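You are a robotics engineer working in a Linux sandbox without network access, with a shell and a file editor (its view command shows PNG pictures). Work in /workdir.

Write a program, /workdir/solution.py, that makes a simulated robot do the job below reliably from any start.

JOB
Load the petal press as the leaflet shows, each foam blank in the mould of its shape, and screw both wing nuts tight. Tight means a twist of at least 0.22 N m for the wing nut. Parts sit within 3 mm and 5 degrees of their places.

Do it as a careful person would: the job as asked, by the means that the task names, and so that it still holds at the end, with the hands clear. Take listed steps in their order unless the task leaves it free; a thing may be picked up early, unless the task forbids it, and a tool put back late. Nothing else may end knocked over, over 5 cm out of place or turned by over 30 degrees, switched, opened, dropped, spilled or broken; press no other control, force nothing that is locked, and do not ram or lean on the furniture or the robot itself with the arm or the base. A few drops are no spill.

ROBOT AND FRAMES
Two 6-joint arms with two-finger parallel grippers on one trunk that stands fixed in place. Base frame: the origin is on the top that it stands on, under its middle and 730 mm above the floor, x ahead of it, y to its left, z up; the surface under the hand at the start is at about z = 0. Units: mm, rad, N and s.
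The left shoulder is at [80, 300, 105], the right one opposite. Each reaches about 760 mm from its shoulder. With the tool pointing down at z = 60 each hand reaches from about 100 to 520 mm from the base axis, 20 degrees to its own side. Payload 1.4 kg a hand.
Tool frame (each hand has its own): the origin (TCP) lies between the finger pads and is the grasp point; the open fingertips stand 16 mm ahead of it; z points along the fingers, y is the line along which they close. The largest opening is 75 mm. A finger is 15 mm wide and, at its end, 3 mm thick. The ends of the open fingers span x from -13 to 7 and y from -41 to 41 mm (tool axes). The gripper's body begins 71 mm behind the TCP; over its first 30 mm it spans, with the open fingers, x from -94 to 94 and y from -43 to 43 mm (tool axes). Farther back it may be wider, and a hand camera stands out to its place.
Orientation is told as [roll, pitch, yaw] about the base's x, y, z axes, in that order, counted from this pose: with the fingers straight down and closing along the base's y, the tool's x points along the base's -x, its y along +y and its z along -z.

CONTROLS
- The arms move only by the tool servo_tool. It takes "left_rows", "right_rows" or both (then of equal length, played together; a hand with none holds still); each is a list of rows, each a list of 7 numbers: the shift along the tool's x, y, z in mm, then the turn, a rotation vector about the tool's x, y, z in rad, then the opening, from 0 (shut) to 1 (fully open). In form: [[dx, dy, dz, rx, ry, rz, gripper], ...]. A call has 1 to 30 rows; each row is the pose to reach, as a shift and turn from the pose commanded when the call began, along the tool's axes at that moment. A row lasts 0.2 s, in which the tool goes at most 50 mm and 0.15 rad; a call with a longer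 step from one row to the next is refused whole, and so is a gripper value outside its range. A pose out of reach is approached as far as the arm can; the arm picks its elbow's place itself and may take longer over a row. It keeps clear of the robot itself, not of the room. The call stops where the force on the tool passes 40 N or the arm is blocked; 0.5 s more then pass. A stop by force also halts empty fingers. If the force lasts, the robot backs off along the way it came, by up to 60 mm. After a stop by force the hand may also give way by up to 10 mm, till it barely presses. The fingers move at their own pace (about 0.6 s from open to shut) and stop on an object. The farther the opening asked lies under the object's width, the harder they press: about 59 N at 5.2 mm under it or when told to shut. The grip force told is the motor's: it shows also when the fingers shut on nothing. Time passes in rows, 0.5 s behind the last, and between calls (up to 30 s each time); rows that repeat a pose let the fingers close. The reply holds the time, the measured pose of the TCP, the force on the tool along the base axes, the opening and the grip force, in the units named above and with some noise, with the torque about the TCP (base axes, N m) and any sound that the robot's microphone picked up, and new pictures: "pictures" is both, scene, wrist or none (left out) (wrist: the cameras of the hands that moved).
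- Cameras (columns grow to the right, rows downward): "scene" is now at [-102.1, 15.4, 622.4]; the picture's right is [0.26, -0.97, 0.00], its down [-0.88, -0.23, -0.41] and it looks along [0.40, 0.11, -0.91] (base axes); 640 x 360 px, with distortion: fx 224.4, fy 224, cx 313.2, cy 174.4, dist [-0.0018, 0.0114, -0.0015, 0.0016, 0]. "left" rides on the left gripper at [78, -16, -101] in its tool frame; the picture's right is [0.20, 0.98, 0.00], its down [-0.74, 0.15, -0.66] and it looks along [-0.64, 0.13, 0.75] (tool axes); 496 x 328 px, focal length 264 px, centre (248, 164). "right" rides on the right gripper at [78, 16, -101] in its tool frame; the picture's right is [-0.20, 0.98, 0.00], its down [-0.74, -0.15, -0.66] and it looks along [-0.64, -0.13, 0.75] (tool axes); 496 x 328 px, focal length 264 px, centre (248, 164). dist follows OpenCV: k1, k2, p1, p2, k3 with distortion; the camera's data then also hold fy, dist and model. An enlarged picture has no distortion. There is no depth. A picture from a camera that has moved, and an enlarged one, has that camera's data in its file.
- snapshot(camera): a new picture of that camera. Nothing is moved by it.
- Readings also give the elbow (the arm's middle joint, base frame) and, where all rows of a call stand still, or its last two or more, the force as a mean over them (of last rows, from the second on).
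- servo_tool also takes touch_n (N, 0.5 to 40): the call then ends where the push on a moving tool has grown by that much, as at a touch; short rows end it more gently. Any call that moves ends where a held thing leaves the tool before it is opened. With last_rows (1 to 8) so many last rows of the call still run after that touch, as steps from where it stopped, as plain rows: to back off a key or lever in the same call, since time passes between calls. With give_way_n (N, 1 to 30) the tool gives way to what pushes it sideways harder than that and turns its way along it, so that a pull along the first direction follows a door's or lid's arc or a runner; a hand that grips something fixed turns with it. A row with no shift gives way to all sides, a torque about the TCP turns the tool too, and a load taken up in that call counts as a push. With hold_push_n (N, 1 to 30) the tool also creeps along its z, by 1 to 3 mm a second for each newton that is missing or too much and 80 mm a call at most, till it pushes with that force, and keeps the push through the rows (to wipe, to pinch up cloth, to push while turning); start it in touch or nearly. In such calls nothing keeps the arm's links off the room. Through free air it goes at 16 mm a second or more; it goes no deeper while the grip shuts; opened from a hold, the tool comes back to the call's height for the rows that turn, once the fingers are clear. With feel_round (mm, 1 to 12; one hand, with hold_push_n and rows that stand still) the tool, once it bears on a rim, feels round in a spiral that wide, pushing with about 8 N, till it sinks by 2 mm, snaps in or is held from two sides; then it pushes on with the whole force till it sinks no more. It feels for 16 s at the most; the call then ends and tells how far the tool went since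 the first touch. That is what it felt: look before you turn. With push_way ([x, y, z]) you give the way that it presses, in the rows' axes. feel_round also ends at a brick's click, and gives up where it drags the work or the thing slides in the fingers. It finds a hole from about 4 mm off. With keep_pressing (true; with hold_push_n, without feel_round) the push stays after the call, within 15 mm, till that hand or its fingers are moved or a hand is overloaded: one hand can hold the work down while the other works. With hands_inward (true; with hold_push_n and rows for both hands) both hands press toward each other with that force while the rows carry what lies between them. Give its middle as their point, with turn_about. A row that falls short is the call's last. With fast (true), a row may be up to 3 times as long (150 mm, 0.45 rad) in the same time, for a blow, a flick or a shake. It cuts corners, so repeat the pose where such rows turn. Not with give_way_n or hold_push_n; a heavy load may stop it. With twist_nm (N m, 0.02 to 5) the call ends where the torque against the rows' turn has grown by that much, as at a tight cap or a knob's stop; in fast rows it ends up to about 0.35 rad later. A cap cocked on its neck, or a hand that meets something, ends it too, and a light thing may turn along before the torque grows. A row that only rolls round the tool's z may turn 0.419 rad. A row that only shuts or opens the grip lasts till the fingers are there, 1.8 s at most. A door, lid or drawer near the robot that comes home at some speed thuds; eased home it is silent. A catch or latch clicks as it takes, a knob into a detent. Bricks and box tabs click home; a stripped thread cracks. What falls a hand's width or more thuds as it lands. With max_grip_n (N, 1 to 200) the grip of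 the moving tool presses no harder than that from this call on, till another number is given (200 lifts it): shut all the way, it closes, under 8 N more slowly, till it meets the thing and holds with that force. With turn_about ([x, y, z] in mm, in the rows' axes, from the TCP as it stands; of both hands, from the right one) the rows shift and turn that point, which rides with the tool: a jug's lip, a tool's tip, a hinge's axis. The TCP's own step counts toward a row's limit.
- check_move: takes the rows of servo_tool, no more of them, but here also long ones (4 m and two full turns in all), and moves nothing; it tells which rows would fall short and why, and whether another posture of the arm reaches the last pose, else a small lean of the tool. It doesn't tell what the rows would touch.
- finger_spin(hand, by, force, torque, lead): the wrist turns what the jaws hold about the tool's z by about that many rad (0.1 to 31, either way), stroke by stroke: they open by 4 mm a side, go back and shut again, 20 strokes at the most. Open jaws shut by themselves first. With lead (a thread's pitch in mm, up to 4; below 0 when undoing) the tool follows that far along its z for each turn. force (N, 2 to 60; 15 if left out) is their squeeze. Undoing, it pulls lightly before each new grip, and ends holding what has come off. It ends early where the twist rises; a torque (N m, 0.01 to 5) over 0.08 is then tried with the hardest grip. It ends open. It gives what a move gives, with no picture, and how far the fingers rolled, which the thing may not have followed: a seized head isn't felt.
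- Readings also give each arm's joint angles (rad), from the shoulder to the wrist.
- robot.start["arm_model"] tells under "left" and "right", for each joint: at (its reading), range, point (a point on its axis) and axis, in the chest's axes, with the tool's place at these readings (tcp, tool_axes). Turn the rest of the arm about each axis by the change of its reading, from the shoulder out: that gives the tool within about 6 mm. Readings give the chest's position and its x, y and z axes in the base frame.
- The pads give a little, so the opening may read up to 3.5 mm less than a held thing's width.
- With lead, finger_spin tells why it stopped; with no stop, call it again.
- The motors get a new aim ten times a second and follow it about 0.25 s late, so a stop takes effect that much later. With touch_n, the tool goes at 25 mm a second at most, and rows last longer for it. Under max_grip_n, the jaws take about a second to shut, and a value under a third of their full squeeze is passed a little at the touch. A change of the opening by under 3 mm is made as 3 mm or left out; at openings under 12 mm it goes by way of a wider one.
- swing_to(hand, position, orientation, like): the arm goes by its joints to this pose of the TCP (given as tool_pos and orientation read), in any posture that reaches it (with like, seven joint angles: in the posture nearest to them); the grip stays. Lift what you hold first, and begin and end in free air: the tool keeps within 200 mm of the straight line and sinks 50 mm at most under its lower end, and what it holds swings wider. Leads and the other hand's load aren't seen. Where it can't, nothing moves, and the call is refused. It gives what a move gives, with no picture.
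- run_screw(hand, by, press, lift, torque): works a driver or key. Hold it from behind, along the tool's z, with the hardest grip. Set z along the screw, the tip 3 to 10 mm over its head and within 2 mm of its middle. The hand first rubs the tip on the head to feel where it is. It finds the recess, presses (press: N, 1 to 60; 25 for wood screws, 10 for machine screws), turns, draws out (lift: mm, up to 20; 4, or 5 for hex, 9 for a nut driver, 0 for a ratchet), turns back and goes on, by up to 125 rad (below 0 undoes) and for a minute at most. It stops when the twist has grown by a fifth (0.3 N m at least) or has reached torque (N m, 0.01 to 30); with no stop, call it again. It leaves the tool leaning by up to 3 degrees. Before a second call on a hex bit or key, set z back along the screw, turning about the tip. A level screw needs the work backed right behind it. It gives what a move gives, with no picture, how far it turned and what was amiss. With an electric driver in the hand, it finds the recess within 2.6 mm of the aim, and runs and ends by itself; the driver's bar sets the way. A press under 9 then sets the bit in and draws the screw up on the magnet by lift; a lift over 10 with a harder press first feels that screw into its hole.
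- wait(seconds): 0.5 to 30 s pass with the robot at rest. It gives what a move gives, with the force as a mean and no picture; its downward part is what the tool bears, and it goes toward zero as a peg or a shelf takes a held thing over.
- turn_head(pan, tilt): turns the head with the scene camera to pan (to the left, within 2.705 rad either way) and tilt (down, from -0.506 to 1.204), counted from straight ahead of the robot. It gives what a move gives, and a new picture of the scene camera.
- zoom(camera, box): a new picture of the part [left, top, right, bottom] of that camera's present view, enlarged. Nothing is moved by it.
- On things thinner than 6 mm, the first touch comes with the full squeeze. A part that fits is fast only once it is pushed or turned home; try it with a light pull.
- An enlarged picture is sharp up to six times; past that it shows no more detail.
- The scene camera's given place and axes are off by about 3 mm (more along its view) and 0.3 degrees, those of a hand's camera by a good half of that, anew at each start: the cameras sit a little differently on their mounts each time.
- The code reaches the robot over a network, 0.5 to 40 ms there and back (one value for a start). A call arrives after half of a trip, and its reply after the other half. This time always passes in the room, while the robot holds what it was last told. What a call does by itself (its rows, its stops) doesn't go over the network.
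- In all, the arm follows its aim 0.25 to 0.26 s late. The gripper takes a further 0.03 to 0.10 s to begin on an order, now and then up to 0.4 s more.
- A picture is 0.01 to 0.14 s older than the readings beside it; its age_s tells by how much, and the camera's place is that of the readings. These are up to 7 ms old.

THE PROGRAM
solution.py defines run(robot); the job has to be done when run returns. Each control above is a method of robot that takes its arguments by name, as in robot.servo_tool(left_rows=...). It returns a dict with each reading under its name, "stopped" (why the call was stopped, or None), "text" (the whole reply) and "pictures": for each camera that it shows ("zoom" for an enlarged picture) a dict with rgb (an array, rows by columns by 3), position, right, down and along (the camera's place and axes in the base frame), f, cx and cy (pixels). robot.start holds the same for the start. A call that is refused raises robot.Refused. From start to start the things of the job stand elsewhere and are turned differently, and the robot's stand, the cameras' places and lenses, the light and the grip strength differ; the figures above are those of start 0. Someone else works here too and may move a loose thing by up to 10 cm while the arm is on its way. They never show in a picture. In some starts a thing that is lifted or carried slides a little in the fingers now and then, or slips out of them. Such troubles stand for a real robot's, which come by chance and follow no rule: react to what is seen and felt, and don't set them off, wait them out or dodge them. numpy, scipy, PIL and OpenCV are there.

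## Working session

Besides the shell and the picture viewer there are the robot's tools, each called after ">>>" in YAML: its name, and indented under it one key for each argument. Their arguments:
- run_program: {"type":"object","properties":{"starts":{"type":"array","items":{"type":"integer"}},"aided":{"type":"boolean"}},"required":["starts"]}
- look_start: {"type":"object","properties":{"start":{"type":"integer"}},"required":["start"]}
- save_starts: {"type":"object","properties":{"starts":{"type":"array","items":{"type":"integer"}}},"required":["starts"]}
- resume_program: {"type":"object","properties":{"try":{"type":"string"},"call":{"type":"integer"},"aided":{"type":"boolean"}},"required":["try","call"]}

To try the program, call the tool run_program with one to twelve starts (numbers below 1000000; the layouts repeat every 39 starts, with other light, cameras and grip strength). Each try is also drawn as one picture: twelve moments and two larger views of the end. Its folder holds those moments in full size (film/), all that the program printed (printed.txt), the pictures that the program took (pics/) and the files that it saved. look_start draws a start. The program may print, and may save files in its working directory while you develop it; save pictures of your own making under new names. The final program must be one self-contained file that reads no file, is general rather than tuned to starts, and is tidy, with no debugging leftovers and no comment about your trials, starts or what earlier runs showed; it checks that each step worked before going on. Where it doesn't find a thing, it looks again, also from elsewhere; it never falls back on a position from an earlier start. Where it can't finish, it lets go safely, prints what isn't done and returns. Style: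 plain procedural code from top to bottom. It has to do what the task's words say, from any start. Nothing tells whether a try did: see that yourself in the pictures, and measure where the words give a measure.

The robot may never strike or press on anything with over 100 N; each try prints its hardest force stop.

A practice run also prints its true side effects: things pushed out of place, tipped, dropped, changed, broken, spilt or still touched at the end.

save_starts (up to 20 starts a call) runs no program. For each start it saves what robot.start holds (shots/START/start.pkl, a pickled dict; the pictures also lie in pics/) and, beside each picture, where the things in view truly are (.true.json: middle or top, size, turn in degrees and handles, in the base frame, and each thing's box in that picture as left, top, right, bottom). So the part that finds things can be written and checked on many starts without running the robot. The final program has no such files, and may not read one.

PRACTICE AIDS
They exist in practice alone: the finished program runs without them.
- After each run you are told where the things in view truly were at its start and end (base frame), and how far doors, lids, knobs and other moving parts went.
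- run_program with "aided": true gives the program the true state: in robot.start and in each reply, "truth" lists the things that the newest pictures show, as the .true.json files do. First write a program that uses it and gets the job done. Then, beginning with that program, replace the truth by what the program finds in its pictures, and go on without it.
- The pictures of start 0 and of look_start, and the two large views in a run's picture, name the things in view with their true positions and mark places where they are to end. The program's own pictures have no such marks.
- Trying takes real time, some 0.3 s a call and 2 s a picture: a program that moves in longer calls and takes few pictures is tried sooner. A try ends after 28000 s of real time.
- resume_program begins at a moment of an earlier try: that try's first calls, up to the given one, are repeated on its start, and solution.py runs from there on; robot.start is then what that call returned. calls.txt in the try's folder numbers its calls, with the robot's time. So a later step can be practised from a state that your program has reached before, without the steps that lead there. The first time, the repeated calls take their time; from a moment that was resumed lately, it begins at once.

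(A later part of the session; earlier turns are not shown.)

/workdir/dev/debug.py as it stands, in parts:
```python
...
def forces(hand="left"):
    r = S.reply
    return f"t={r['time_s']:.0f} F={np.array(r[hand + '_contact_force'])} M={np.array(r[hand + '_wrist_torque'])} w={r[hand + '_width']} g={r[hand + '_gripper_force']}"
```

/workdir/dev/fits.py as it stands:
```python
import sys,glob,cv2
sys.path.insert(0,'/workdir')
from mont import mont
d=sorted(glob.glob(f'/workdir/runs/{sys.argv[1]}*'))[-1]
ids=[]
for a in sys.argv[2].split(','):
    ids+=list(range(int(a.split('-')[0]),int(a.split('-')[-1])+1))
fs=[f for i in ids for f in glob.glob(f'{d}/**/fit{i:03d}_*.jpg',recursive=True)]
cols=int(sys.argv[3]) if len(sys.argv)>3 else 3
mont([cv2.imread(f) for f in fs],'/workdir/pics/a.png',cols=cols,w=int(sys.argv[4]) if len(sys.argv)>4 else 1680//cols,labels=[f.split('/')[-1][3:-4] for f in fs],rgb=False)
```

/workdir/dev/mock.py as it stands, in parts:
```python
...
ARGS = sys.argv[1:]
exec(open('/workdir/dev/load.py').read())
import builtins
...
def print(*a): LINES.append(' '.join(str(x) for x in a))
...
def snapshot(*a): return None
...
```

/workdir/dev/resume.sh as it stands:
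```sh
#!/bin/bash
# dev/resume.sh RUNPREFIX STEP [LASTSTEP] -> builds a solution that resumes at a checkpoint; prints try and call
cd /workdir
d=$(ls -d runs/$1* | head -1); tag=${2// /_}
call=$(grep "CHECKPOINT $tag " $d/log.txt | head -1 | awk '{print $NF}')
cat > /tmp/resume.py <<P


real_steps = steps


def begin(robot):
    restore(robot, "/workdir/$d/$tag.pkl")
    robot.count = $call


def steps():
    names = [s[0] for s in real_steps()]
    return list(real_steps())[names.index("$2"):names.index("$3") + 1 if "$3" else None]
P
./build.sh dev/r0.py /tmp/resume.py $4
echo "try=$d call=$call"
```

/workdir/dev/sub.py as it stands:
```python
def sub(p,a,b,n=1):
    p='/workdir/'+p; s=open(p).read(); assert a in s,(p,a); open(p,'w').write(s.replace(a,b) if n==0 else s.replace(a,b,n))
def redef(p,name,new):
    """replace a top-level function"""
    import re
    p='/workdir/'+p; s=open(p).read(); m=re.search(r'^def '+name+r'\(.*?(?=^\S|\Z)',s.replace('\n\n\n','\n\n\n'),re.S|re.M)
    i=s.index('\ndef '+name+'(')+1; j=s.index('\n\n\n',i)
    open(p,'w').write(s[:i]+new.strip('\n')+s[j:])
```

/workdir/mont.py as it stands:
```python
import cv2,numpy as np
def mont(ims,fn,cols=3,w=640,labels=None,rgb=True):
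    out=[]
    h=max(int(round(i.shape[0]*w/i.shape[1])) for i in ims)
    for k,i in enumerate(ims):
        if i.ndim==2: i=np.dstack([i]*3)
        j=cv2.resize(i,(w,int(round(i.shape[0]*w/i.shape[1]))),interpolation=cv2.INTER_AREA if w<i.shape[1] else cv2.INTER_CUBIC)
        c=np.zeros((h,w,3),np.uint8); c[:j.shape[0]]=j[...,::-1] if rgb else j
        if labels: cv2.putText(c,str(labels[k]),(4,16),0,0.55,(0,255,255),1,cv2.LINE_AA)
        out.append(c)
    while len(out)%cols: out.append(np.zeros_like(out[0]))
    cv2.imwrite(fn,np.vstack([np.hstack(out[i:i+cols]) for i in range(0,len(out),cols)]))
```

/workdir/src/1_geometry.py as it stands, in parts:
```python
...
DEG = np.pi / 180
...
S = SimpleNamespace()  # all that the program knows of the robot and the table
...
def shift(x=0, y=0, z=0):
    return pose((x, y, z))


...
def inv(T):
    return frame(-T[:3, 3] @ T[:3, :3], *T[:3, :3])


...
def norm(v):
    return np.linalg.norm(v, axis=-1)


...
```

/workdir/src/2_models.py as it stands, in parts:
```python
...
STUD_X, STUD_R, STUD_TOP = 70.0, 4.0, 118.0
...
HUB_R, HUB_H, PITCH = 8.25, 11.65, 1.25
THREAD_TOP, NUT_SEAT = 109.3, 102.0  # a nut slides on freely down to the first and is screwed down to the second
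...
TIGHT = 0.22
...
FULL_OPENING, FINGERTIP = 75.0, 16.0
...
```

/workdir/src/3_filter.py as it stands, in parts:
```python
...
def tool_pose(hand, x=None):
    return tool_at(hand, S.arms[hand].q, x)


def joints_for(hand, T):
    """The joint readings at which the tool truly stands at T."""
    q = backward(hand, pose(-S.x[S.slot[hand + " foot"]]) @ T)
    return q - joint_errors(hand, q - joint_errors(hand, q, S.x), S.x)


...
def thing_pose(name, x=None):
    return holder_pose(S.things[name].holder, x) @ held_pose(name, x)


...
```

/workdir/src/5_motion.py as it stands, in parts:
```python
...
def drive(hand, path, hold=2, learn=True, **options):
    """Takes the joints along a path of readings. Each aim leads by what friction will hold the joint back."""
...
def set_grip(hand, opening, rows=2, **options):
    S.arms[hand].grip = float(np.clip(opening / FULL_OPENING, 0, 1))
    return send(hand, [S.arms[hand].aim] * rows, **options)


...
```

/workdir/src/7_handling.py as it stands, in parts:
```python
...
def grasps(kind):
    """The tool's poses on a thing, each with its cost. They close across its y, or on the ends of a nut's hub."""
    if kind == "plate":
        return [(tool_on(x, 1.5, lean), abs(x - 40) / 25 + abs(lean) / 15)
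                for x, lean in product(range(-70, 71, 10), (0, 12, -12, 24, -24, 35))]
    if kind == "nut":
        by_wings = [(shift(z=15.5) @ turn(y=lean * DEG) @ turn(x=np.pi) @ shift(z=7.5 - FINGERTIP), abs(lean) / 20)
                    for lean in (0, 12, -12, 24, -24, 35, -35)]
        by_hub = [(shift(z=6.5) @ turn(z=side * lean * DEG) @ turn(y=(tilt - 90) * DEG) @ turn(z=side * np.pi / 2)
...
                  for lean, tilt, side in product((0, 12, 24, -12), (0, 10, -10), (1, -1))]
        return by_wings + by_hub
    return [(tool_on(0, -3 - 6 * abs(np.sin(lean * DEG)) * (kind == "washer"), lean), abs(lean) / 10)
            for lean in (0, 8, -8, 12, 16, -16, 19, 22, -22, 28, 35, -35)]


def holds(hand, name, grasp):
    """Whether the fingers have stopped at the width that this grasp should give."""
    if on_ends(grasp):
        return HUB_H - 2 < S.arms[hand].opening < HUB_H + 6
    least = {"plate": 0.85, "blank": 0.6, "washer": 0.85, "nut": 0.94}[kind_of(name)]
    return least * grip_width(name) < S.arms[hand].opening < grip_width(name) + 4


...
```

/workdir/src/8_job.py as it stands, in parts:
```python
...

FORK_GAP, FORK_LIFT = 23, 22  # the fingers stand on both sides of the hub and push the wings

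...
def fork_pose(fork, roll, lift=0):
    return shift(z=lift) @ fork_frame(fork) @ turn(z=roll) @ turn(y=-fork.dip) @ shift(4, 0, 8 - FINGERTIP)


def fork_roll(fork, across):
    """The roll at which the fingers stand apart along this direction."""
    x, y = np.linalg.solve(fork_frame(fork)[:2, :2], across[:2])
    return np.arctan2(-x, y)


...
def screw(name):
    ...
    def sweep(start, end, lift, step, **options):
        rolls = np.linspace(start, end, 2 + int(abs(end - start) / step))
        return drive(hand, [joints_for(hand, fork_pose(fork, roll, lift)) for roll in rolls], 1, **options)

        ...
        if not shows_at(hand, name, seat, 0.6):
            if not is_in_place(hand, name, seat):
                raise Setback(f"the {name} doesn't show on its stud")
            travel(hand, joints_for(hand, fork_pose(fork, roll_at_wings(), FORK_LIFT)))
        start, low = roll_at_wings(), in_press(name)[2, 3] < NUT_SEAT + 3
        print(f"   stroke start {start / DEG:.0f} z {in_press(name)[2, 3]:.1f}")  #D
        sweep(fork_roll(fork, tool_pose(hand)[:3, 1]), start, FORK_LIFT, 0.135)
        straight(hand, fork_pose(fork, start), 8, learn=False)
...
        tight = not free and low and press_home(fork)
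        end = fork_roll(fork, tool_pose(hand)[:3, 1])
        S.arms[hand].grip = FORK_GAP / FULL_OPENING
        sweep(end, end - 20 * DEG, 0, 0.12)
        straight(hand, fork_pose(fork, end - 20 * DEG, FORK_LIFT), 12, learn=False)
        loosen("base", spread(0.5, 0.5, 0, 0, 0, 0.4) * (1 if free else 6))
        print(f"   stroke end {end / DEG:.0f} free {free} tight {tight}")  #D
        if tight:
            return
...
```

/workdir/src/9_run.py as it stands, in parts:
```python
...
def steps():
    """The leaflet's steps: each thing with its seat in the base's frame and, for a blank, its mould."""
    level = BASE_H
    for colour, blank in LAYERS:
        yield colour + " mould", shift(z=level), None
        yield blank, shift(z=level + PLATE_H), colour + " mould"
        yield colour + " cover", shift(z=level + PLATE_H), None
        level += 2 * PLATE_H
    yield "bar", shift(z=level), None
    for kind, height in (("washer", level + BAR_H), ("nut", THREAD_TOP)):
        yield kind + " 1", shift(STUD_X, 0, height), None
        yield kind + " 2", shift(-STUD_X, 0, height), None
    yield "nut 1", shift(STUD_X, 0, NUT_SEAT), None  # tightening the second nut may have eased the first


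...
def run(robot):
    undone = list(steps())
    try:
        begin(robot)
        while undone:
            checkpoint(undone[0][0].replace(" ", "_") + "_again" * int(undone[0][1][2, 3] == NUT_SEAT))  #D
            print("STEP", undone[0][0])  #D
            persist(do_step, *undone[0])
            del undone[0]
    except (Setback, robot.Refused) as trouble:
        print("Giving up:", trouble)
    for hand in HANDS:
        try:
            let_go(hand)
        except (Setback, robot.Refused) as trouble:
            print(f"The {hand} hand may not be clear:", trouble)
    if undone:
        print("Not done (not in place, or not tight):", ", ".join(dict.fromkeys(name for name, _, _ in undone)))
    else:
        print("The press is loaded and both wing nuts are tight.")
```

>>> run_program:
  starts: [39,40]
  aided: true

```text
start 39: the program ran to its end; ended at 1712 s after 1009 calls; force stops 0; side effects: none; picture: runs/048_start39/film.png
truly, at the start (base frame, mm): press base middle [314.0, 95.0, 59.0], turned 49.0 degrees; petal mould middle [346.0, 477.0, 12.0], turned 58.0 degrees; leaf blank middle [360.0, 294.0, 16.0], turned -92.0 degrees; mould cover middle [495.0, -353.0, 12.0], turned -76.0 degrees; petal mould middle [510.0, 461.0, 12.0], turned -139.0 degrees; lily blank middle [465.0, 290.0, 16.0], turned -92.0 degrees; mould cover middle [392.0, -235.0, 12.0], turned 88.0 degrees; petal mould middle [211.0, 538.0, 12.0], turned 86.0 degrees; tulip blank middle [255.0, 298.0, 16.0], turned -92.0 degrees; mould cover middle [212.0, -353.0, 11.0], turned 104.0 degrees; clamp bar middle [484.0, -31.0, 12.0], turned -79.0 degrees; washer middle [315.0, -65.0, 15.0], turned 90.0 degrees; washer middle [315.0, -127.0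, 15.0], turned 90.0 degrees; wing nut middle [102.0, -32.0, 9.0], turned -149.0 degrees; wing nut middle [325.0, -206.0, 15.0], turned -149.0 degrees; parts board middle [364.0, 394.0, 7.0], turned -92.0 degrees
truly, at the end (base frame, mm): press base middle [314.0, 95.0, 59.0], turned 49.0 degrees; petal mould middle [313.0, 95.0, 20.0], turned 49.0 degrees; mould cover middle [313.0, 95.0, 32.0], turned 49.0 degrees; petal mould middle [313.0, 96.0, 44.0], turned 49.0 degrees; mould cover middle [314.0, 95.0, 56.0], turned 49.0 degrees; petal mould middle [314.0, 95.0, 68.0], turned -131.0 degrees; mould cover middle [314.0, 95.0, 80.0], turned -131.0 degrees; clamp bar middle [314.0, 96.0, 93.0], turned -131.0 degrees; washer middle [359.0, 148.0, 100.0], turned 114.0 degrees; washer middle [267.0, 42.0, 101.0], turned -139.0 degrees; wing nut middle [268.0, 42.0, 112.0], turned 58.0 degrees; wing nut middle [360.0, 148.0, 112.0], turned 46.0 degrees
The press is loaded and both wing nuts are tight.

start 40: the program ran to its end; ended at 1327 s after 835 calls; force stops 0; side effects: none; picture: runs/048_start40/film.png
truly, at the start (base frame, mm): press base middle [302.0, -7.0, 59.0], turned -80.0 degrees; petal mould middle [385.0, 331.0, 12.0], turned 95.0 degrees; leaf blank middle [375.0, 185.0, 16.0], turned -90.0 degrees; mould cover middle [455.0, -445.0, 12.0], turned 108.0 degrees; petal mould middle [536.0, 380.0, 12.0], turned -69.0 degrees; lily blank middle [480.0, 185.0, 16.0], turned -90.0 degrees; mould cover middle [412.0, -248.0, 12.0], turned 93.0 degrees; petal mould middle [205.0, 355.0, 11.0], turned 130.0 degrees; tulip blank middle [270.0, 185.0, 16.0], turned -90.0 degrees; mould cover middle [181.0, -419.0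, 10.0], turned -67.0 degrees; clamp bar middle [425.0, -40.0, 7.0], turned -87.0 degrees; washer middle [286.0, -181.0, 15.0], turned 94.0 degrees; washer middle [290.0, -243.0, 15.0], turned 94.0 degrees; wing nut middle [141.0, -141.0, 9.0], turned -57.0 degrees; wing nut middle [288.0, -415.0, 15.0], turned -166.0 degrees; parts board middle [375.0, 285.0, 7.0], turned -90.0 degrees
truly, at the end (base frame, mm): press base middle [302.0, -7.0, 59.0], turned -80.0 degrees; petal mould middle [303.0, -6.0, 20.0], turned 100.0 degrees; mould cover middle [302.0, -7.0, 32.0], turned -80.0 degrees; petal mould middle [301.0, -6.0, 44.0], turned -80.0 degrees; mould cover middle [302.0, -7.0, 56.0], turned 100.0 degrees; petal mould middle [301.0, -7.0, 68.0], turned 100.0 degrees; mould cover middle [301.0, -7.0, 80.0], turned 100.0 degrees; clamp bar middle [302.0, -7.0, 93.0], turned -80.0 degrees; washer middle [290.0, 62.0, 101.0], turned 2.0 degrees; washer middle [313.0, -76.0, 101.0], turned -42.0 degrees; wing nut middle [166.0, -27.0, 8.0], turned 45.0 degrees; wing nut middle [290.0, 62.0, 112.0], turned -151.0 degrees
! slip blue cover [ 448.46 -320.43   94.03]
! setback: the blue cover isn't in its place
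! slip teal mould [176.96 389.7   47.19]
! setback: the teal mould has slipped out of the fingers
! setback: the nut 2 needs another grasp
! setback: the nut 2 can't be handed over
! setback: the nut 2 can't be handed over
! setback: the nut 2 can't be handed over
! setback: the nut 2 can't be handed over
! setback: the nut 2 can't be handed over
! setback: the nut 2 can't be handed over
! setback: the nut 2 can't be handed over
! setback: the nut 2 can't be handed over
! setback: the nut 2 can't be handed over
Giving up: the nut 2 can't be handed over
Not done (not in place, or not tight): nut 2, nut 1
```

```bash
cd /workdir; cat > dev/sum.py <<'E'
"""python3 dev/sum.py RUNPREFIX : one line per step"""
import sys,glob,re
for d in sorted(glob.glob(f'/workdir/runs/{sys.argv[1]}*')):
    print('==',d.split('/')[-1]); steps=open(d+'/log.txt').read().split('\nSTEP ')
    for st in steps:
        L=st.split('\n'); name=L[0] if st is not steps[0] else 'begin'
        qs=[float(m) for m in re.findall(r'q=([\d.]+)',st)]
        low=[m for m in re.findall(r'fit#(\d+) \w+ ([\w ]+): q=(0\.[0-4]\d|0\.5[0-4])',st)]
        al=[int(m) for m in re.findall(r'align (\d+)',st)]
        tw=[float(m.split()[-1]) for m in re.findall(r'twist .*M=\[([^\]]*)\]',st)]
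        oh=re.findall(r'overhang.*\] \[ *([-\d.]+)',st)
        notes=[l.strip()[:60] for l in L if l.startswith('!') or 'SOUND' in l or 'SHORT' in l or 'STOPPED' in l and 'left the' not in l and 'torque grew' not in l]
        parts=[f'{name:12s} takes {st.count("gripped")}', f'low {[n for n,_,_ in low]}' if low else '', f'align {max(al)}' if al and max(al)>4 else '',
               f'strokes {st.count("stroke end")} tw {tw[-5:]} n={len(tw)}' if 'stroke' in st else '', f'oh {oh}' if oh else '', str(notes) if notes else '']
        if any(parts[1:]) or '-a' in sys.argv: print('  '+' '.join(p for p in parts if p)[:330])
E
python3 dev/sum.py 048; sed -n '/STEP nut 2/,$p' runs/048_start40/log.txt | grep -v try | cut -c1-170 | head -30
```

```text
== 048_start39
  leaf         takes 1 align 13 oh ['0.47']
  blue cover   takes 1 align 13
  lily         takes 1 align 13 oh ['0.25']
  orange cover takes 1 align 13
  tulip        takes 1 oh ['0.08']
  teal cover   takes 1 align 13
  nut 1        takes 2 low ['256', '258'] strokes 13 tw [0.41, 0.34, 0.35, 0.43, 0.38] n=22
  nut 2        takes 2 strokes 14 tw [0.42, 0.4, 0.42, 0.42, 0.4] n=10
  nut 1        takes 0 strokes 1 tw [0.56, 0.75] n=2
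== 048_start40
  blue mould   takes 1 align 7
  leaf         takes 1 align 13 oh ['0.43']
  blue cover   takes 2 ['! slip blue cover [ 448.46 -320.43   94.03]', "! setback: the blue cover isn't in its place"]
  orange mould takes 1 align 11
  lily         takes 1 align 13 oh ['0.44']
  teal mould   takes 2 ['! slip teal mould [176.96 389.7   47.19]', '! setback: the teal mould has slipped out of the fingers']
  tulip        takes 1 oh ['0.11']
  teal cover   takes 1 align 13
  nut 1        takes 2 strokes 14 tw [0.36, 0.37, 0.42, 0.4, 0.4] n=15
  nut 2        takes 1 low ['302', '303'] ['! setback: the nut 2 needs another grasp', "! setback: the nut 2 can't be handed over", "! setback: the nut 2 can't be handed over", "! setback: the nut 2 can't be handed over", "! setback: the nut 2 can't be handed over", "! setback: the nut 2 can't be handed over", "! setback: the nut 
STEP nut 2
   plan nut 2: 12 ways from 0.7, direct inf, relay inf
   way left [ 12.5    0.    -6.5   69.28 -69.28 -69.28]
   travel left legs=2 checks=7 margin=-0 least 10 ends 6 30
   fit#299 left nut 2: q=0.68 n=136 chi=1.8 d=[ 2.31 -0.11 -0.68 -0.03 -0.09 -0.66]
   fit#300 left nut 2: q=0.65 n=132 chi=4.8 d=[ 0.9  -0.06  1.53 -0.14  0.   -0.29]
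   fit#301 left nut 2: q=0.64 n=132 chi=1.5 d=[ 1.04 -0.26  0.44 -0.12  0.28 -0.2 ]
   align 2 [-0.14 -0.55 -0.9   0.01 -0.58 -0.08]
   gripped nut 2: 14.8 of 39.2, 29.8 N
   fit#302 left nut 2: q=0.29 n=90 chi=0.0 d=[0.01 1.68 3.02 7.98 0.38 2.25]
   fit#303 left nut 2: q=0.39 n=115 chi=0.0 d=[-1.39  5.55  1.71 27.5  -0.37 10.27]
   held [ 0.86  0.36 -0.49  0.11  0.46 -0.36]
   plan nut 2: 12 ways from 0.7, direct inf, relay inf
   meeting 5.9729764580817655 (array([277.14, -45.12, 169.43]), array([ 0.07, -0.37,  0.92]), array([ -1.77,   0.  , -23.81,  -0.  ,  12.  ,   0.  ]))
   travel left legs=2 checks=7 margin=-0 least 26 ends 24 26
   fit#304 left nut 2: q=0.67 n=115 chi=10.0 d=[-1.08  7.72  2.8  32.42 -2.9  15.5 ]
   travel right legs=1 checks=1 margin=-0 least 30 ends 30 30
   fit#305 right nut 2: q=0.86 n=15 chi=6.3 d=[ 2.97  1.68 -0.71  0.22 -0.1  -0.23]
! setback: the nut 2 needs another grasp
   plan nut 2: 12 ways from 0.7, direct inf, relay inf
   meeting inf False
! setback: the nut 2 can't be handed over
   plan nut 2: 12 ways from 0.7, direct inf, relay inf
   meeting inf False
! setback: the nut 2 can't be handed over
   plan nut 2: 12 ways from 0.7, direct inf, relay inf
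   meeting inf False
! setback: the nut 2 can't be handed over
   plan nut 2: 12 ways from 0.7, direct inf, relay inf
   meeting inf False
```

```bash
cd /workdir && python3 dev/fits.py 048_start40 299-305 4 && cp pics/a.png pics/b.png && python3 dev/fits.py 048_start39 253-260 4; sed -n '/STEP nut 1/,/fork/p' runs/048_start39/log.txt | grep -E 'fit#|gripped|held|align|way' | head -20 | cut -c1-150; grep twist runs/048_start39/log.txt | sed -E 's/t=[0-9]+ F=\[[^]]*\] M=\[ *[-0-9.]+ +[-0-9.]+ +([-0-9.]+) *\] w=/\1 /' | awk '{printf "%s:%s/%s ", $2,$3,$5} END {print ""}'
```

```text
   plan nut 1: 8 ways from 0.7, direct inf, relay inf
   way right [ 12.5    0.    -6.5  -69.28 -69.28  69.28]
   fit#256 right nut 1: q=0.51 n=132 chi=110.9 d=[ 1.05  2.58  2.79 -2.54  0.12 16.44]
   fit#257 right nut 1: q=0.56 n=136 chi=0.8 d=[ 0.2   0.71  0.57  0.42 -0.07 -0.14]
   fit#258 right nut 1: q=0.52 n=132 chi=1.3 d=[ 0.33  0.09  0.49  0.07 -0.03  0.12]
   align 1 [ 0.    0.02 -0.54  0.09 -0.02 -0.13]
   gripped nut 1: 14.6 of 39.2, 29.8 N
   fit#259 right nut 1: q=0.68 n=100 chi=8.4 d=[  1.32  -2.79   1.09 -18.47  -1.84  -0.74]
   held [  1.45  -3.03   1.08 -18.36  -1.95  -0.69]
   plan nut 1: 8 ways from 0.7, direct inf, relay inf
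   fit#260 right nut 1: q=0.67 n=99 chi=0.1 d=[ 0.12 -0.13 -0.09 -0.07 -0.3   0.2 ]
   fit#261 left nut 1: q=0.72 n=94 chi=2.6 d=[ 0.3  -1.65  0.1   0.2  -0.08  0.92]
   fit#262 left nut 1: q=0.69 n=93 chi=3.7 d=[-0.92  0.03  0.65  0.11 -0.25  0.5 ]
   fit#263 left nut 1: q=0.64 n=94 chi=0.4 d=[-0.02 -0.07  0.21  0.06 -0.15  0.14]
   align 1 [-0.75 -0.7  -0.45  0.51  0.16 -0.26]
   gripped nut 1: 38.4 of 39.2, 29.2 N
   fit#264 left nut 1: q=0.86 n=121 chi=1.5 d=[ 1.27  0.02  1.05  1.03 -2.73  0.57]
   held [ 0.47  0.41  1.51  1.45 -3.12  0.72]
   plan nut 1: 8 ways from 0.7, direct 1.3, relay inf
   fit#265 left nut 1: q=0.79 n=121 chi=0.1 d=[ 0.09  0.09  0.28  0.18 -0.13 -0.04]
66:0.2/g=8.5 68:0.22/g=9.2 69:0.27/g=10.1 71:0.35/g=10.8 72:0.37/g=11.1 74:0.37/g=11.2 75:0.33/g=10.8 77:0.36/g=11.2 78:0.38/g=11.7 80:0.37/g=11.5 81:0.37/g=11.5 83:0.35/g=11.5 84:0.35/g=11.2 86:0.36/g=10.9 87:0.36/g=10.7 89:0.38/g=10.8 90:0.34/g=10.5 92:0.41/g=11.4 93:0.34/g=10.7 95:0.35/g=11.2 96:0.43/g=10.8 98:0.38/g=11.3 -85:0.13/g=6.6 -83:0.29/g=6.6 -82:0.36/g=8.3 -80:0.38/g=9.7 -79:0.38/g=10.3 -77:0.42/g=10.4 -76:0.4/g=10.2 -74:0.42/g=10.1 -73:0.42/g=10.8 -71:0.4/g=10.3 -30:0.56/g=17.6 -29:0.75/g=16.8 
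```

View /workdir/pics/b.png

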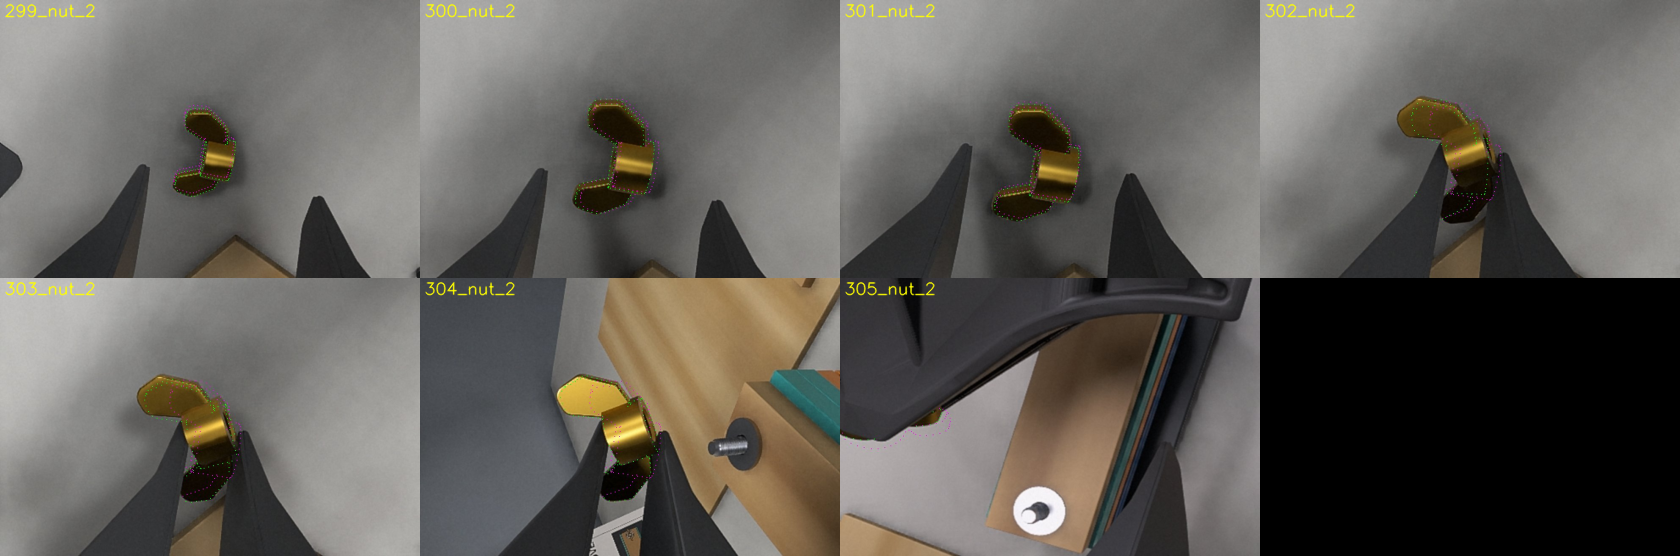

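View /workdir/pics/a.png

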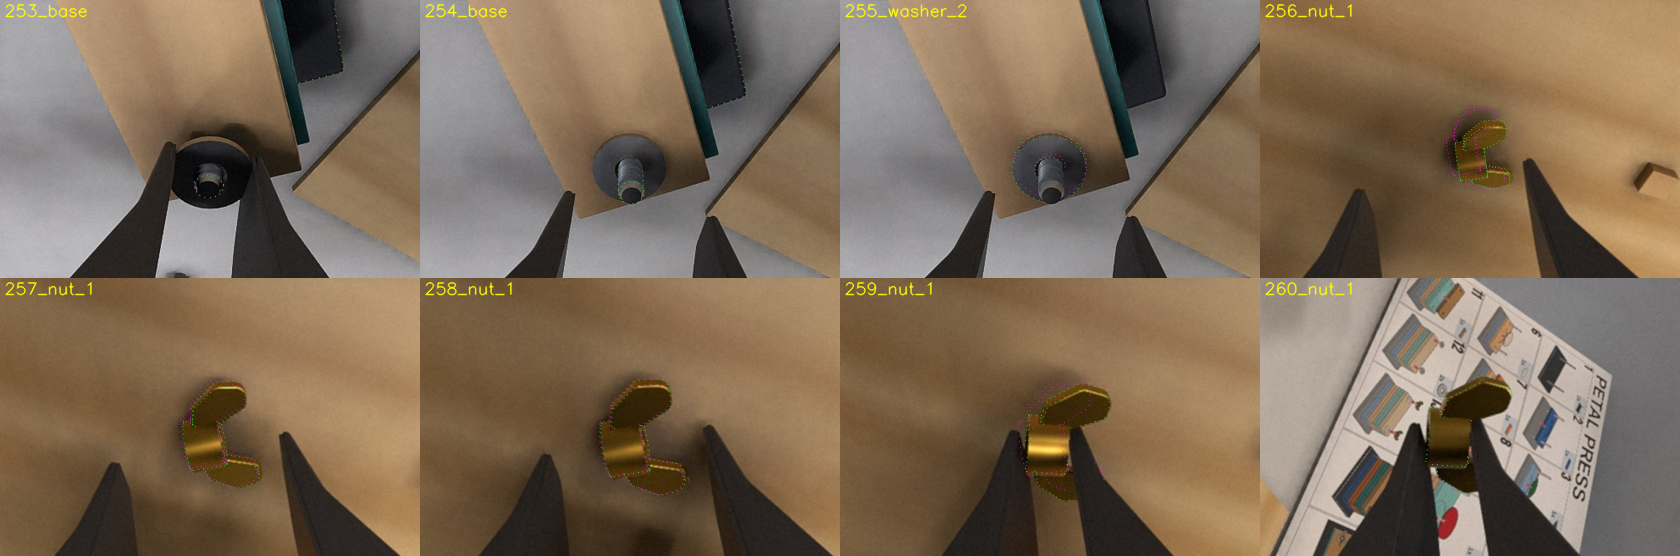

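```bash
cd /workdir && cat > /tmp/ed7.py <<'E'
import sys; sys.path.insert(0,'/workdir/dev')
from sub import sub, redef
sub('src/7_handling.py','@ shift(z=3.5 - FINGERTIP), max(lean / 12, -lean / 3) + abs(tilt) / 4)','@ shift(z=0.5 - FINGERTIP), max((lean - 8) / 10, (8 - lean) / 6) + abs(tilt) / 4)')
sub('src/7_handling.py','product((0, 12, 24, -12), (0, 10, -10), (1, -1))','product((8, -2, 20, 32, -12), (0, 10, -10), (1, -1))')
sub('src/7_handling.py','HUB_H - 2 < S.arms[hand].opening < HUB_H + 6','abs(S.arms[hand].opening - HUB_H) < 2.2')
E
python3 /tmp/ed7.py; cat > dev/e24.py <<'E'


def press_home(fork):
    hand, first = fork.hand, fork_roll(fork, tool_pose(fork.hand)[:3, 1])
    set_grip(hand, FORK_GAP - 3)
    for roll in np.arange(first, min(first + 70 * DEG, fork.last + 2 * DEG), 2 * DEG):
        if not drive(hand, [joints_for(hand, fork_pose(fork, roll))], hold=3, learn=False):
            return False
        r = S.robot.snapshot(camera=hand)
        nut = min((t for t in r["truth"] if "nut" in t["name"]), key=lambda t: norm(np.array(t["centre"]) - thing_pose(fork.nut)[:3, 3]))
        base = [t["yaw"] for t in r["truth"] if "base" in t["name"]]
        M = np.array(S.reply[hand + "_wrist_torque"])
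        T = tool_pose(hand)
        print(f"   twist {roll / DEG:.0f} is {fork_roll(fork, T[:3, 1]) / DEG:.1f} M {M[2]} w {S.reply[hand + '_width']} g {S.reply[hand + '_gripper_force']} off {(inv(fork_pose(fork, roll)) @ T)[:3, 3].round(1)} nut {nut['yaw']} {nut['centre']} {base}")
        if M[2] > 0.75 or "crack" in S.reply["text"]:
            return True
    return roll > first + 60 * DEG
E
dev/resume.sh 048_start39 "nut 1" "" dev/e24.py
```

```text
2143 solution.py
try=runs/048_start39 call=598
```

>>> resume_program:
  try: "runs/048_start39"
  call: 598
  aided: true

```text
start 39: the program ran to its end; ended at 1756 s after 500 calls; force stops 0; side effects: none; picture: runs/049_start39/film.png
truly, at the start (base frame, mm): press base middle [314.0, 95.0, 59.0], turned 49.0 degrees; petal mould middle [346.0, 477.0, 12.0], turned 58.0 degrees; leaf blank middle [360.0, 294.0, 16.0], turned -92.0 degrees; mould cover middle [495.0, -353.0, 12.0], turned -76.0 degrees; petal mould middle [510.0, 461.0, 12.0], turned -139.0 degrees; lily blank middle [465.0, 290.0, 16.0], turned -92.0 degrees; mould cover middle [392.0, -235.0, 12.0], turned 88.0 degrees; petal mould middle [211.0, 538.0, 12.0], turned 86.0 degrees; tulip blank middle [255.0, 298.0, 16.0], turned -92.0 degrees; mould cover middle [212.0, -353.0, 11.0], turned 104.0 degrees; clamp bar middle [484.0, -31.0, 12.0], turned -79.0 degrees; washer middle [315.0, -65.0, 15.0], turned 90.0 degrees; washer middle [315.0, -127.0, 15.0], turned 90.0 degrees; wing nut middle [102.0, -32.0, 9.0], turned -149.0 degrees; wing nut middle [325.0, -206.0, 15.0], turned -149.0 degrees; parts board middle [364.0, 394.0, 7.0], turned -92.0 degrees
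truly, at the end (base frame, mm): press base middle [314.0, 95.0, 59.0], turned 49.0 degrees; petal mould middle [313.0, 95.0, 20.0], turned 49.0 degrees; mould cover middle [313.0, 96.0, 32.0], turned 49.0 degrees; petal mould middle [313.0, 96.0, 44.0], turned 49.0 degrees; mould cover middle [314.0, 95.0, 56.0], turned 49.0 degrees; petal mould middle [314.0, 95.0, 68.0], turned -131.0 degrees; mould cover middle [314.0, 95.0, 80.0], turned -131.0 degrees; clamp bar middle [314.0, 95.0, 92.0], turned -131.0 degrees; washer middle [359.0, 148.0, 100.0], turned 114.0 degrees; washer middle [268.0, 42.0, 100.0], turned -139.0 degrees; wing nut middle [268.0, 42.0, 112.0], turned 83.0 degrees; wing nut middle [360.0, 148.0, 112.0], turned 42.0 degrees
! setback: the nut 1 isn't where it was
The press is loaded and both wing nuts are tight.
```

```bash
cd /workdir && grep -E 'gripped|held|way |STEP|free False' runs/049_start39/log.txt | cut -c1-100; grep -E 'twist|free False' runs/049_start39/log.txt | awk '/twist/ {n++; if (n%2==1) print; next} {print; n=0}' | cut -c4-120 | head -70
```

```text
STEP nut 1
   way right [ 15.35   2.16  -6.5  -65.31 -75.13  75.13]
   way right [ 15.35   2.16  -6.5  -65.31 -75.13  75.13]
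   gripped nut 1: 10.5 of 39.2, 26.4 N
   held [-0.38 -1.31  1.06  0.45  2.14  0.47]
   gripped nut 1: 38.4 of 39.2, 28.5 N
   held [ 0.85 -0.01 -1.15  0.09 -2.3  -0.13]
   STOPPED stopped in row 2 (left hand): the held thing left the tool; the commanded pose is now the
   stroke end 95 free False tight False
   STOPPED stopped in row 2 (left hand): the held thing left the tool; the commanded pose is now the
   stroke end -28 free False tight True
STEP nut 2
   way right [ 15.12   2.12  -3.81 -72.12 -82.96  69.61]
   gripped nut 2: 10.5 of 39.2, 29.9 N
   held [-0.24  0.29  0.6   1.14  5.    0.5 ]
   gripped nut 2: 38.4 of 39.2, 25.6 N
   held [ 1.53  0.05 -2.18  1.02 -1.59 -1.02]
   STOPPED stopped in row 2 (left hand): the held thing left the tool; the commanded pose is now the
   stroke end 84 free False tight True
STEP nut 1
   stroke end -15 free False tight True
twist 67 is 66.8 M 0.09 w 18.9 g 9.4 off [-1.4  0.6 -0.5] nut 118.0 [360.0, 148.0, 112.0] [49.0]
twist 71 is 69.4 M 0.35 w 19.2 g 11.4 off [-1.2  0.6 -1. ] nut 117.0 [360.0, 148.0, 112.0] [49.0]
twist 75 is 73.5 M 0.32 w 19.4 g 12.9 off [-1.   0.4 -1.1] nut 113.0 [360.0, 148.0, 112.0] [49.0]
twist 79 is 77.1 M 0.39 w 19.4 g 12.2 off [-0.6  0.5 -1.2] nut 110.0 [360.0, 148.0, 112.0] [49.0]
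twist 83 is 81.4 M 0.3 w 19.4 g 12.5 off [-0.6  0.4 -1.2] nut 106.0 [360.0, 148.0, 112.0] [49.0]
twist 87 is 85.3 M 0.4 w 19.4 g 12.6 off [-0.7  0.4 -1.4] nut 102.0 [360.0, 148.0, 112.0] [49.0]
twist 91 is 89.1 M 0.36 w 19.4 g 12.2 off [-0.6  0.5 -1.5] nut 98.0 [360.0, 148.0, 112.0] [49.0]
twist 95 is 93.0 M 0.37 w 19.4 g 12.8 off [-0.6  0.4 -1.4] nut 94.0 [360.0, 148.0, 112.0] [49.0]
stroke end 95 free False tight False
twist -59 is -59.3 M 0.2 w 19.4 g 6.7 off [-0.8  0.7  0.6] nut 67.0 [360.0, 148.0, 112.0] [49.0]
twist -55 is -57.1 M 0.37 w 19.7 g 8.5 off [-1.   0.8  0.7] nut 66.0 [360.0, 148.0, 112.0] [49.0]
twist -51 is -53.7 M 0.43 w 19.9 g 10.1 off [-1.1  0.5  0.6] nut 64.0 [360.0, 148.0, 112.0] [49.0]
twist -47 is -49.7 M 0.43 w 20.1 g 10.1 off [-1.6  0.5  0.7] nut 60.0 [360.0, 148.0, 112.0] [49.0]
twist -43 is -45.8 M 0.42 w 20.1 g 11.8 off [-1.3  0.6  0.4] nut 56.0 [360.0, 148.0, 112.0] [49.0]
twist -39 is -41.8 M 0.44 w 20.2 g 10.7 off [-1.7  0.4  0.7] nut 52.0 [360.0, 148.0, 112.0] [49.0]
twist -35 is -35.0 M 0.04 w 20.4 g 0.0 off [-0.3 -0.4 -0. ] nut 42.0 [360.0, 148.0, 112.0] [49.0]
twist -31 is -32.2 M 0.25 w 20.4 g 5.2 off [-0.1 -0.3 -0.6] nut 42.0 [360.0, 148.0, 112.0] [49.0]
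twist -27 is -29.8 M 0.51 w 21.2 g 10.7 off [-0.6 -0.6 -0.6] nut 42.0 [360.0, 148.0, 112.0] [49.0]
twist -23 is -28.0 M 0.88 w 21.8 g 18.7 off [-1.3 -0.  -0.6] nut 42.0 [360.0, 148.0, 112.0] [49.0]
stroke end -28 free False tight True
twist 74 is 73.8 M 0.04 w 20.6 g 0.1 off [ 1.5 -1.  -0.3] nut 83.0 [268.0, 42.0, 112.0] [49.0]
twist 78 is 77.3 M 0.14 w 20.1 g 3.2 off [-0.4  0.4  0.1] nut 83.0 [268.0, 42.0, 112.0] [49.0]
twist 82 is 80.2 M 0.27 w 20.6 g 5.1 off [-0.6  0.5  0.1] nut 83.0 [268.0, 42.0, 112.0] [49.0]
twist 86 is 82.7 M 0.6 w 21.4 g 11.2 off [-0.3  0.2  0.3] nut 83.0 [268.0, 42.0, 112.0] [49.0]
twist 90 is 83.9 M 0.99 w 21.9 g 19.1 off [-0.4 -0.1  0.3] nut 83.0 [268.0, 42.0, 112.0] [49.0]
stroke end 84 free False tight True
twist -22 is -23.9 M 0.2 w 22.4 g 28.5 off [-6.2  1.2 -2.3] nut 42.0 [360.0, 148.0, 112.0] [49.0]
twist -18 is -23.7 M 0.61 w 22.4 g 28.4 off [-6.1  1.4 -1.8] nut 42.0 [360.0, 148.0, 112.0] [49.0]
twist -14 is -20.4 M 0.64 w 23.0 g 32.6 off [-5.4  2.2 -1.9] nut 42.0 [360.0, 148.0, 112.0] [49.0]
twist -10 is -16.8 M 0.72 w 23.6 g 36.0 off [-4.9  3.3 -1.9] nut 42.0 [360.0, 148.0, 112.0] [49.0]
stroke end -15 free False tight True
```

```bash
cd /workdir && cat > /tmp/ed8.py <<'E'
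import sys; sys.path.insert(0,'/workdir/dev')
from sub import sub, redef
redef('src/8_job.py','press_home','''
def press_home(fork):
    """Turns on in small steps and measures the twist. True once that is well above what counts as tight;
    the readings hold friction and noise, so the fewer of them there are, the higher they have to be."""
    hand, twists = fork.hand, []
    for roll in np.arange(fork_roll(fork, tool_pose(hand)[:3, 1]), fork.last, 1.5 * DEG):
        if not drive(hand, [joints_for(hand, fork_pose(fork, roll))], hold=3, learn=False):
            return False
        print(f"   twist {roll / DEG:.0f} {forces(hand)}")  #D
        twists.append(S.reply[hand + "_wrist_torque"][2])
        if any(np.mean(twists[-count:]) > 2.3 * TIGHT + 0.3 / count for count in range(1, len(twists) + 1)):
            return True
    return False
''')
sub('src/8_job.py','FORK_GAP, FORK_LIFT = 23, 22','FORK_GAP, FORK_LIFT = 24, 22')
sub('src/8_job.py','''        free = sweep(start, fork.last, 0, 0.09, twist_nm=0.16 if low else 0.2) and S.reply[hand + "_gripper_force"] < 12
''','''        S.arms[hand].grip = (FORK_GAP - 3.5) / FULL_OPENING
        free = sweep(start, fork.last, 0, 0.05 if low else 0.1, twist_nm=TIGHT)
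''')
sub('src/9_run.py','''    yield "nut 1", shift(STUD_X, 0, NUT_SEAT), None  # tightening the second nut may have eased the first
''','')
sub('src/9_run.py',''' + "_again" * int(undone[0][1][2, 3] == NUT_SEAT))''',')')
sub('src/9_run.py','", ".join(dict.fromkeys(name for name, _, _ in undone))','", ".join(name for name, _, _ in undone)')
E
python3 /tmp/ed8.py; grep -B14 -A8 "align 13" runs/048_start39/log.txt | grep -E "try|align|off|--" | cut -c1-150 | head -52
```

```text
     try [-1.26 -0.74  2.25  0.06  0.08 -0.34] [-0.    0.39 -0.    0.    0.42 -0.99] [-0.05  0.11 -0.02  0.02  0.34 -0.85]
     try [-0.38 -0.57  1.75  0.15 -0.16  0.49] [-0.    0.29  0.   -0.    0.21 -0.12] [0.02 0.49 0.05 0.04 0.24 0.08]
     try [-0.63  0.69 -1.01  0.71  0.11  0.43] [-0.   -0.   -0.   -0.21 -0.   -0.  ] [-0.    0.06 -0.08  0.02 -0.   -0.  ]
     try [-0.44  0.53 -1.05  0.72  0.12  0.43] [-0.   -0.   -0.   -0.15 -0.   -0.  ] [-0.   -0.04  0.05 -0.11 -0.   -0.03]
     try [-0.3   0.4  -1.08  0.66  0.06  0.45] [-0.   -0.   -0.   -0.   -0.   -0.36] [ 0.01  0.03 -0.04  0.06 -0.   -0.17]
     try [-0.2   0.32 -1.06  0.65  0.05  0.61] [-0.  -0.  -0.  -0.  -0.  -0.2] [-0.08  0.09 -0.1   0.03 -0.   -0.08]
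     try [ 0.07  0.08 -1.2   0.66  0.05  0.69] [-0.   -0.   -0.   -0.   -0.    0.17] [-0.11 -0.07  0.07 -0.12  0.    0.42]
     try [-0.05  0.15 -1.16  0.66  0.06  0.35] [-0. -0. -0. -0.  0. -0.] [-0.06 -0.   -0.02  0.04  0.11 -0.06]
     try [ 0.02  0.14 -1.13  0.71  0.11  0.34] [-0. -0. -0. -0. -0. -0.] [-0.01  0.01 -0.03  0.03 -0.   -0.01]
     try [ 0.08  0.09 -1.04  0.7   0.1   0.35] [-0.   -0.   -0.   -0.   -0.    0.08] [-0.01 -0.07  0.09 -0.1   0.    0.29]
     try [-0.14  0.28 -1.09  0.72  0.13  0.1 ] [-0.   -0.   -0.   -0.   -0.   -0.27] [-0.    0.07 -0.09  0.05 -0.   -0.12]
     try [ 0.08  0.09 -1.05  0.71  0.12  0.19] [-0.   -0.   -0.   -0.   -0.    0.04] [-0.04 -0.03  0.03 -0.03  0.    0.08]
     try [ 0.01  0.15 -1.06  0.72  0.12  0.13] [-0.   -0.   -0.   -0.   -0.   -0.07] [ 0.01  0.01 -0.02  0.    0.    0.01]
     try [ 0.06  0.1  -1.05  0.72  0.12  0.12] [-0. -0. -0. -0. -0. -0.] [-0.02 -0.01 -0.02  0.03 -0.   -0.03]
   align 13 [ 0.03  0.05 -0.97  0.71  0.11  0.13]
   off [-0.31 -0.38 -1.39 -0.61  0.49  0.12]
     try [-0.08  0.48 -1.39  0.77  0.14  0.12] [-0.   -0.28 -0.   -0.   -0.1  -0.  ] [ 0.02 -0.09  0.09 -0.12 -0.06  0.05]
     try [-0.17  0.42 -1.36  0.7   0.11  0.08] [-0.   -0.28 -0.   -0.   -0.07 -0.  ] [ 0.   -0.13  0.    0.04 -0.   -0.08]
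--
     try [-0.99 -2.11 -2.46 -0.31  0.46 -0.3 ] [-0.    0.   -0.   -0.53  0.13 -0.27] [-0.06  0.1  -0.08  0.03  0.04 -0.21]
     try [-0.83 -2.02 -2.73 -0.37  0.45 -0.14] [-0.   -0.27 -0.   -0.5   0.11 -0.  ] [-0.1   0.09 -0.23 -0.05  0.1  -0.05]
     try [-0.37 -1.18 -2.11 -0.21  0.38 -0.09] [-0.    0.   -0.   -0.28  0.09 -0.  ] [ 0.06 -0.07  0.13 -0.17 -0.04  0.05]
     try [-0.2  -0.9  -2.11 -0.11  0.32 -0.13] [-0.   0.  -0.  -0.2  0.1 -0. ] [ 0.12  0.02  0.03 -0.05 -0.02  0.06]
     try [-0.36 -0.63 -2.34 -0.1   0.32 -0.14] [-0.   -0.26  0.   -0.18 -0.   -0.11] [ 0.01  0.01 -0.07  0.05  0.04 -0.09]
     try [-0.42 -0.52 -2.15 -0.1   0.3  -0.05] [-0.   -0.   -0.   -0.16 -0.   -0.  ] [ 0.    0.02 -0.02 -0.02  0.11 -0.  ]
     try [-0.53 -0.31 -2.14 -0.06  0.34 -0.03] [-0.   -0.   -0.   -0.13 -0.09 -0.  ] [-0.11 -0.02  0.05 -0.03 -0.    0.01]
     try [-0.47 -0.41 -2.24 -0.06  0.34 -0.05] [-0. -0. -0. -0. -0. -0.] [ 0.05  0.01 -0.04  0.03 -0.02  0.04]
     try [-0.35 -0.49 -2.31 -0.1   0.31 -0.12] [-0.   -0.27 -0.   -0.15 -0.   -0.12] [ 0.   -0.08  0.07 -0.09 -0.09 -0.11]
     try [-0.09 -0.51 -2.08 -0.08  0.2  -0.06] [-0.   -0.   -0.   -0.12 -0.   -0.  ] [-0.09 -0.07  0.07  0.    0.03 -0.08]
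     try [-0.16 -0.76 -1.96 -0.09  0.19  0.01] [-0.    0.   -0.   -0.17  0.08 -0.  ] [-0.08  0.02 -0.02 -0.02  0.14 -0.07]
     try [-0.19 -0.55 -1.94 -0.05  0.21  0.1 ] [-0.    0.   -0.   -0.13 -0.    0.12] [-0.1   0.04 -0.06 -0.01  0.11  0.27]
     try [-0.25 -0.21 -1.91  0.06  0.31 -0.09] [-0.  -0.  -0.  -0.  -0.  -0.1] [ 0.16  0.1  -0.18  0.36 -0.22  0.11]
     try [-0.43 -0.82 -1.93 -0.14  0.35 -0.22] [-0.   -0.   -0.   -0.22 -0.   -0.16] [ 0.07  0.02 -0.07  0.04  0.11 -0.26]
   align 13 [-0.48 -0.68 -1.69 -0.14  0.33 -0.  ]
   off [ 1.41 -0.51  2.7  -0.1  -0.23  0.  ]
     try [-1.27 -0.66 -2.3  -0.1   0.23  0.  ] [-0.   -0.   -0.   -0.29 -0.21 -0.08] [ 0.01 -0.09  0.14 -0.24 -0.22 -0.01]
--
     try [ 0.93 -0.55  1.97 -0.04 -0.04  0.2 ] [-0.    0.39 -0.   -0.   -0.    0.81] [ 0.04  0.13 -0.07  0.07 -0.1   0.72]
     try [ 0.53 -0.29  1.6  -0.01  0.09 -0.5 ] [-0.    0.32 -0.   -0.   -0.    0.22] [ 0.03  0.84 -0.04  0.01  0.02  0.41]
     try [-0.09  0.26 -2.68  0.43  0.77 -0.9 ] [-0.   -0.48 -0.   -0.   -0.   -0.  ] [-0.01 -0.31 -0.06  0.08 -0.01 -0.01]
     try [ 0.1   0.09 -1.26  0.31  0.58 -0.89] [-0.   -0.   -0.   -0.   -0.   -0.21] [-0.06  0.   -0.04  0.03  0.06 -0.28]
     try [ 0.27 -0.08 -1.15  0.32  0.55 -0.69] [-0.   -0.   -0.   -0.   -0.    0.09] [ 0.   -0.02  0.02 -0.07 -0.02  0.23]
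     try [ 0.24 -0.06 -1.15  0.3   0.52 -0.87] [-0.   -0.   -0.   -0.   -0.    0.01] [ 0.03 -0.03  0.01  0.02 -0.    0.03]
     try [ 0.2   0.03 -1.04  0.29  0.52 -0.88] [-0.    0.   -0.   -0.   -0.   -0.08] [-0.01 -0.04  0.05 -0.07 -0.01 -0.01]
     try [ 0.18 -0.   -1.02  0.27  0.49 -0.88] [-0. -0. -0. -0. -0. -0.] [-0.01 -0.02 -0.02 -0.01 -0.01 -0.01]
     try [ 0.31 -0.02 -0.92  0.26  0.48 -0.9 ] [-0.   -0.   -0.   -0.   -0.    0.02] [-0.03  0.02 -0.01  0.   -0.06  0.19]
     try [ 0.12 -0.08 -0.91  0.23  0.51 -1.1 ] [-0.   -0.   -0.   -0.   -0.   -0.12] [-0.02 -0.02 -0.01  0.02  0.06 -0.13]
     try [ 0.22 -0.09 -0.83  0.25  0.48 -1.  ] [-0.   -0.   -0.   -0.   -0.   -0.02] [-0.01  0.01 -0.01  0.    0.   -0.01]
     try [ 0.23 -0.17 -0.82  0.25  0.48 -1.  ] [-0.   -0.   -0.   -0.   -0.    0.05] [ 0.01 -0.    0.   -0.   -0.    0.07]
     try [ 0.2  -0.12 -0.82  0.25  0.48 -1.05] [-0.   -0.   -0.   -0.   -0.   -0.02] [0. 0. 0. 0. 0. 0.]
     try [ 0.2  -0.12 -0.82  0.25  0.48 -1.05] [-0.   -0.   -0.   -0.   -0.   -0.02] [-0.01  0.01 -0.01  0.    0.   -0.01]
   align 13 [ 0.24 -0.18 -0.81  0.25  0.48 -1.04]
```

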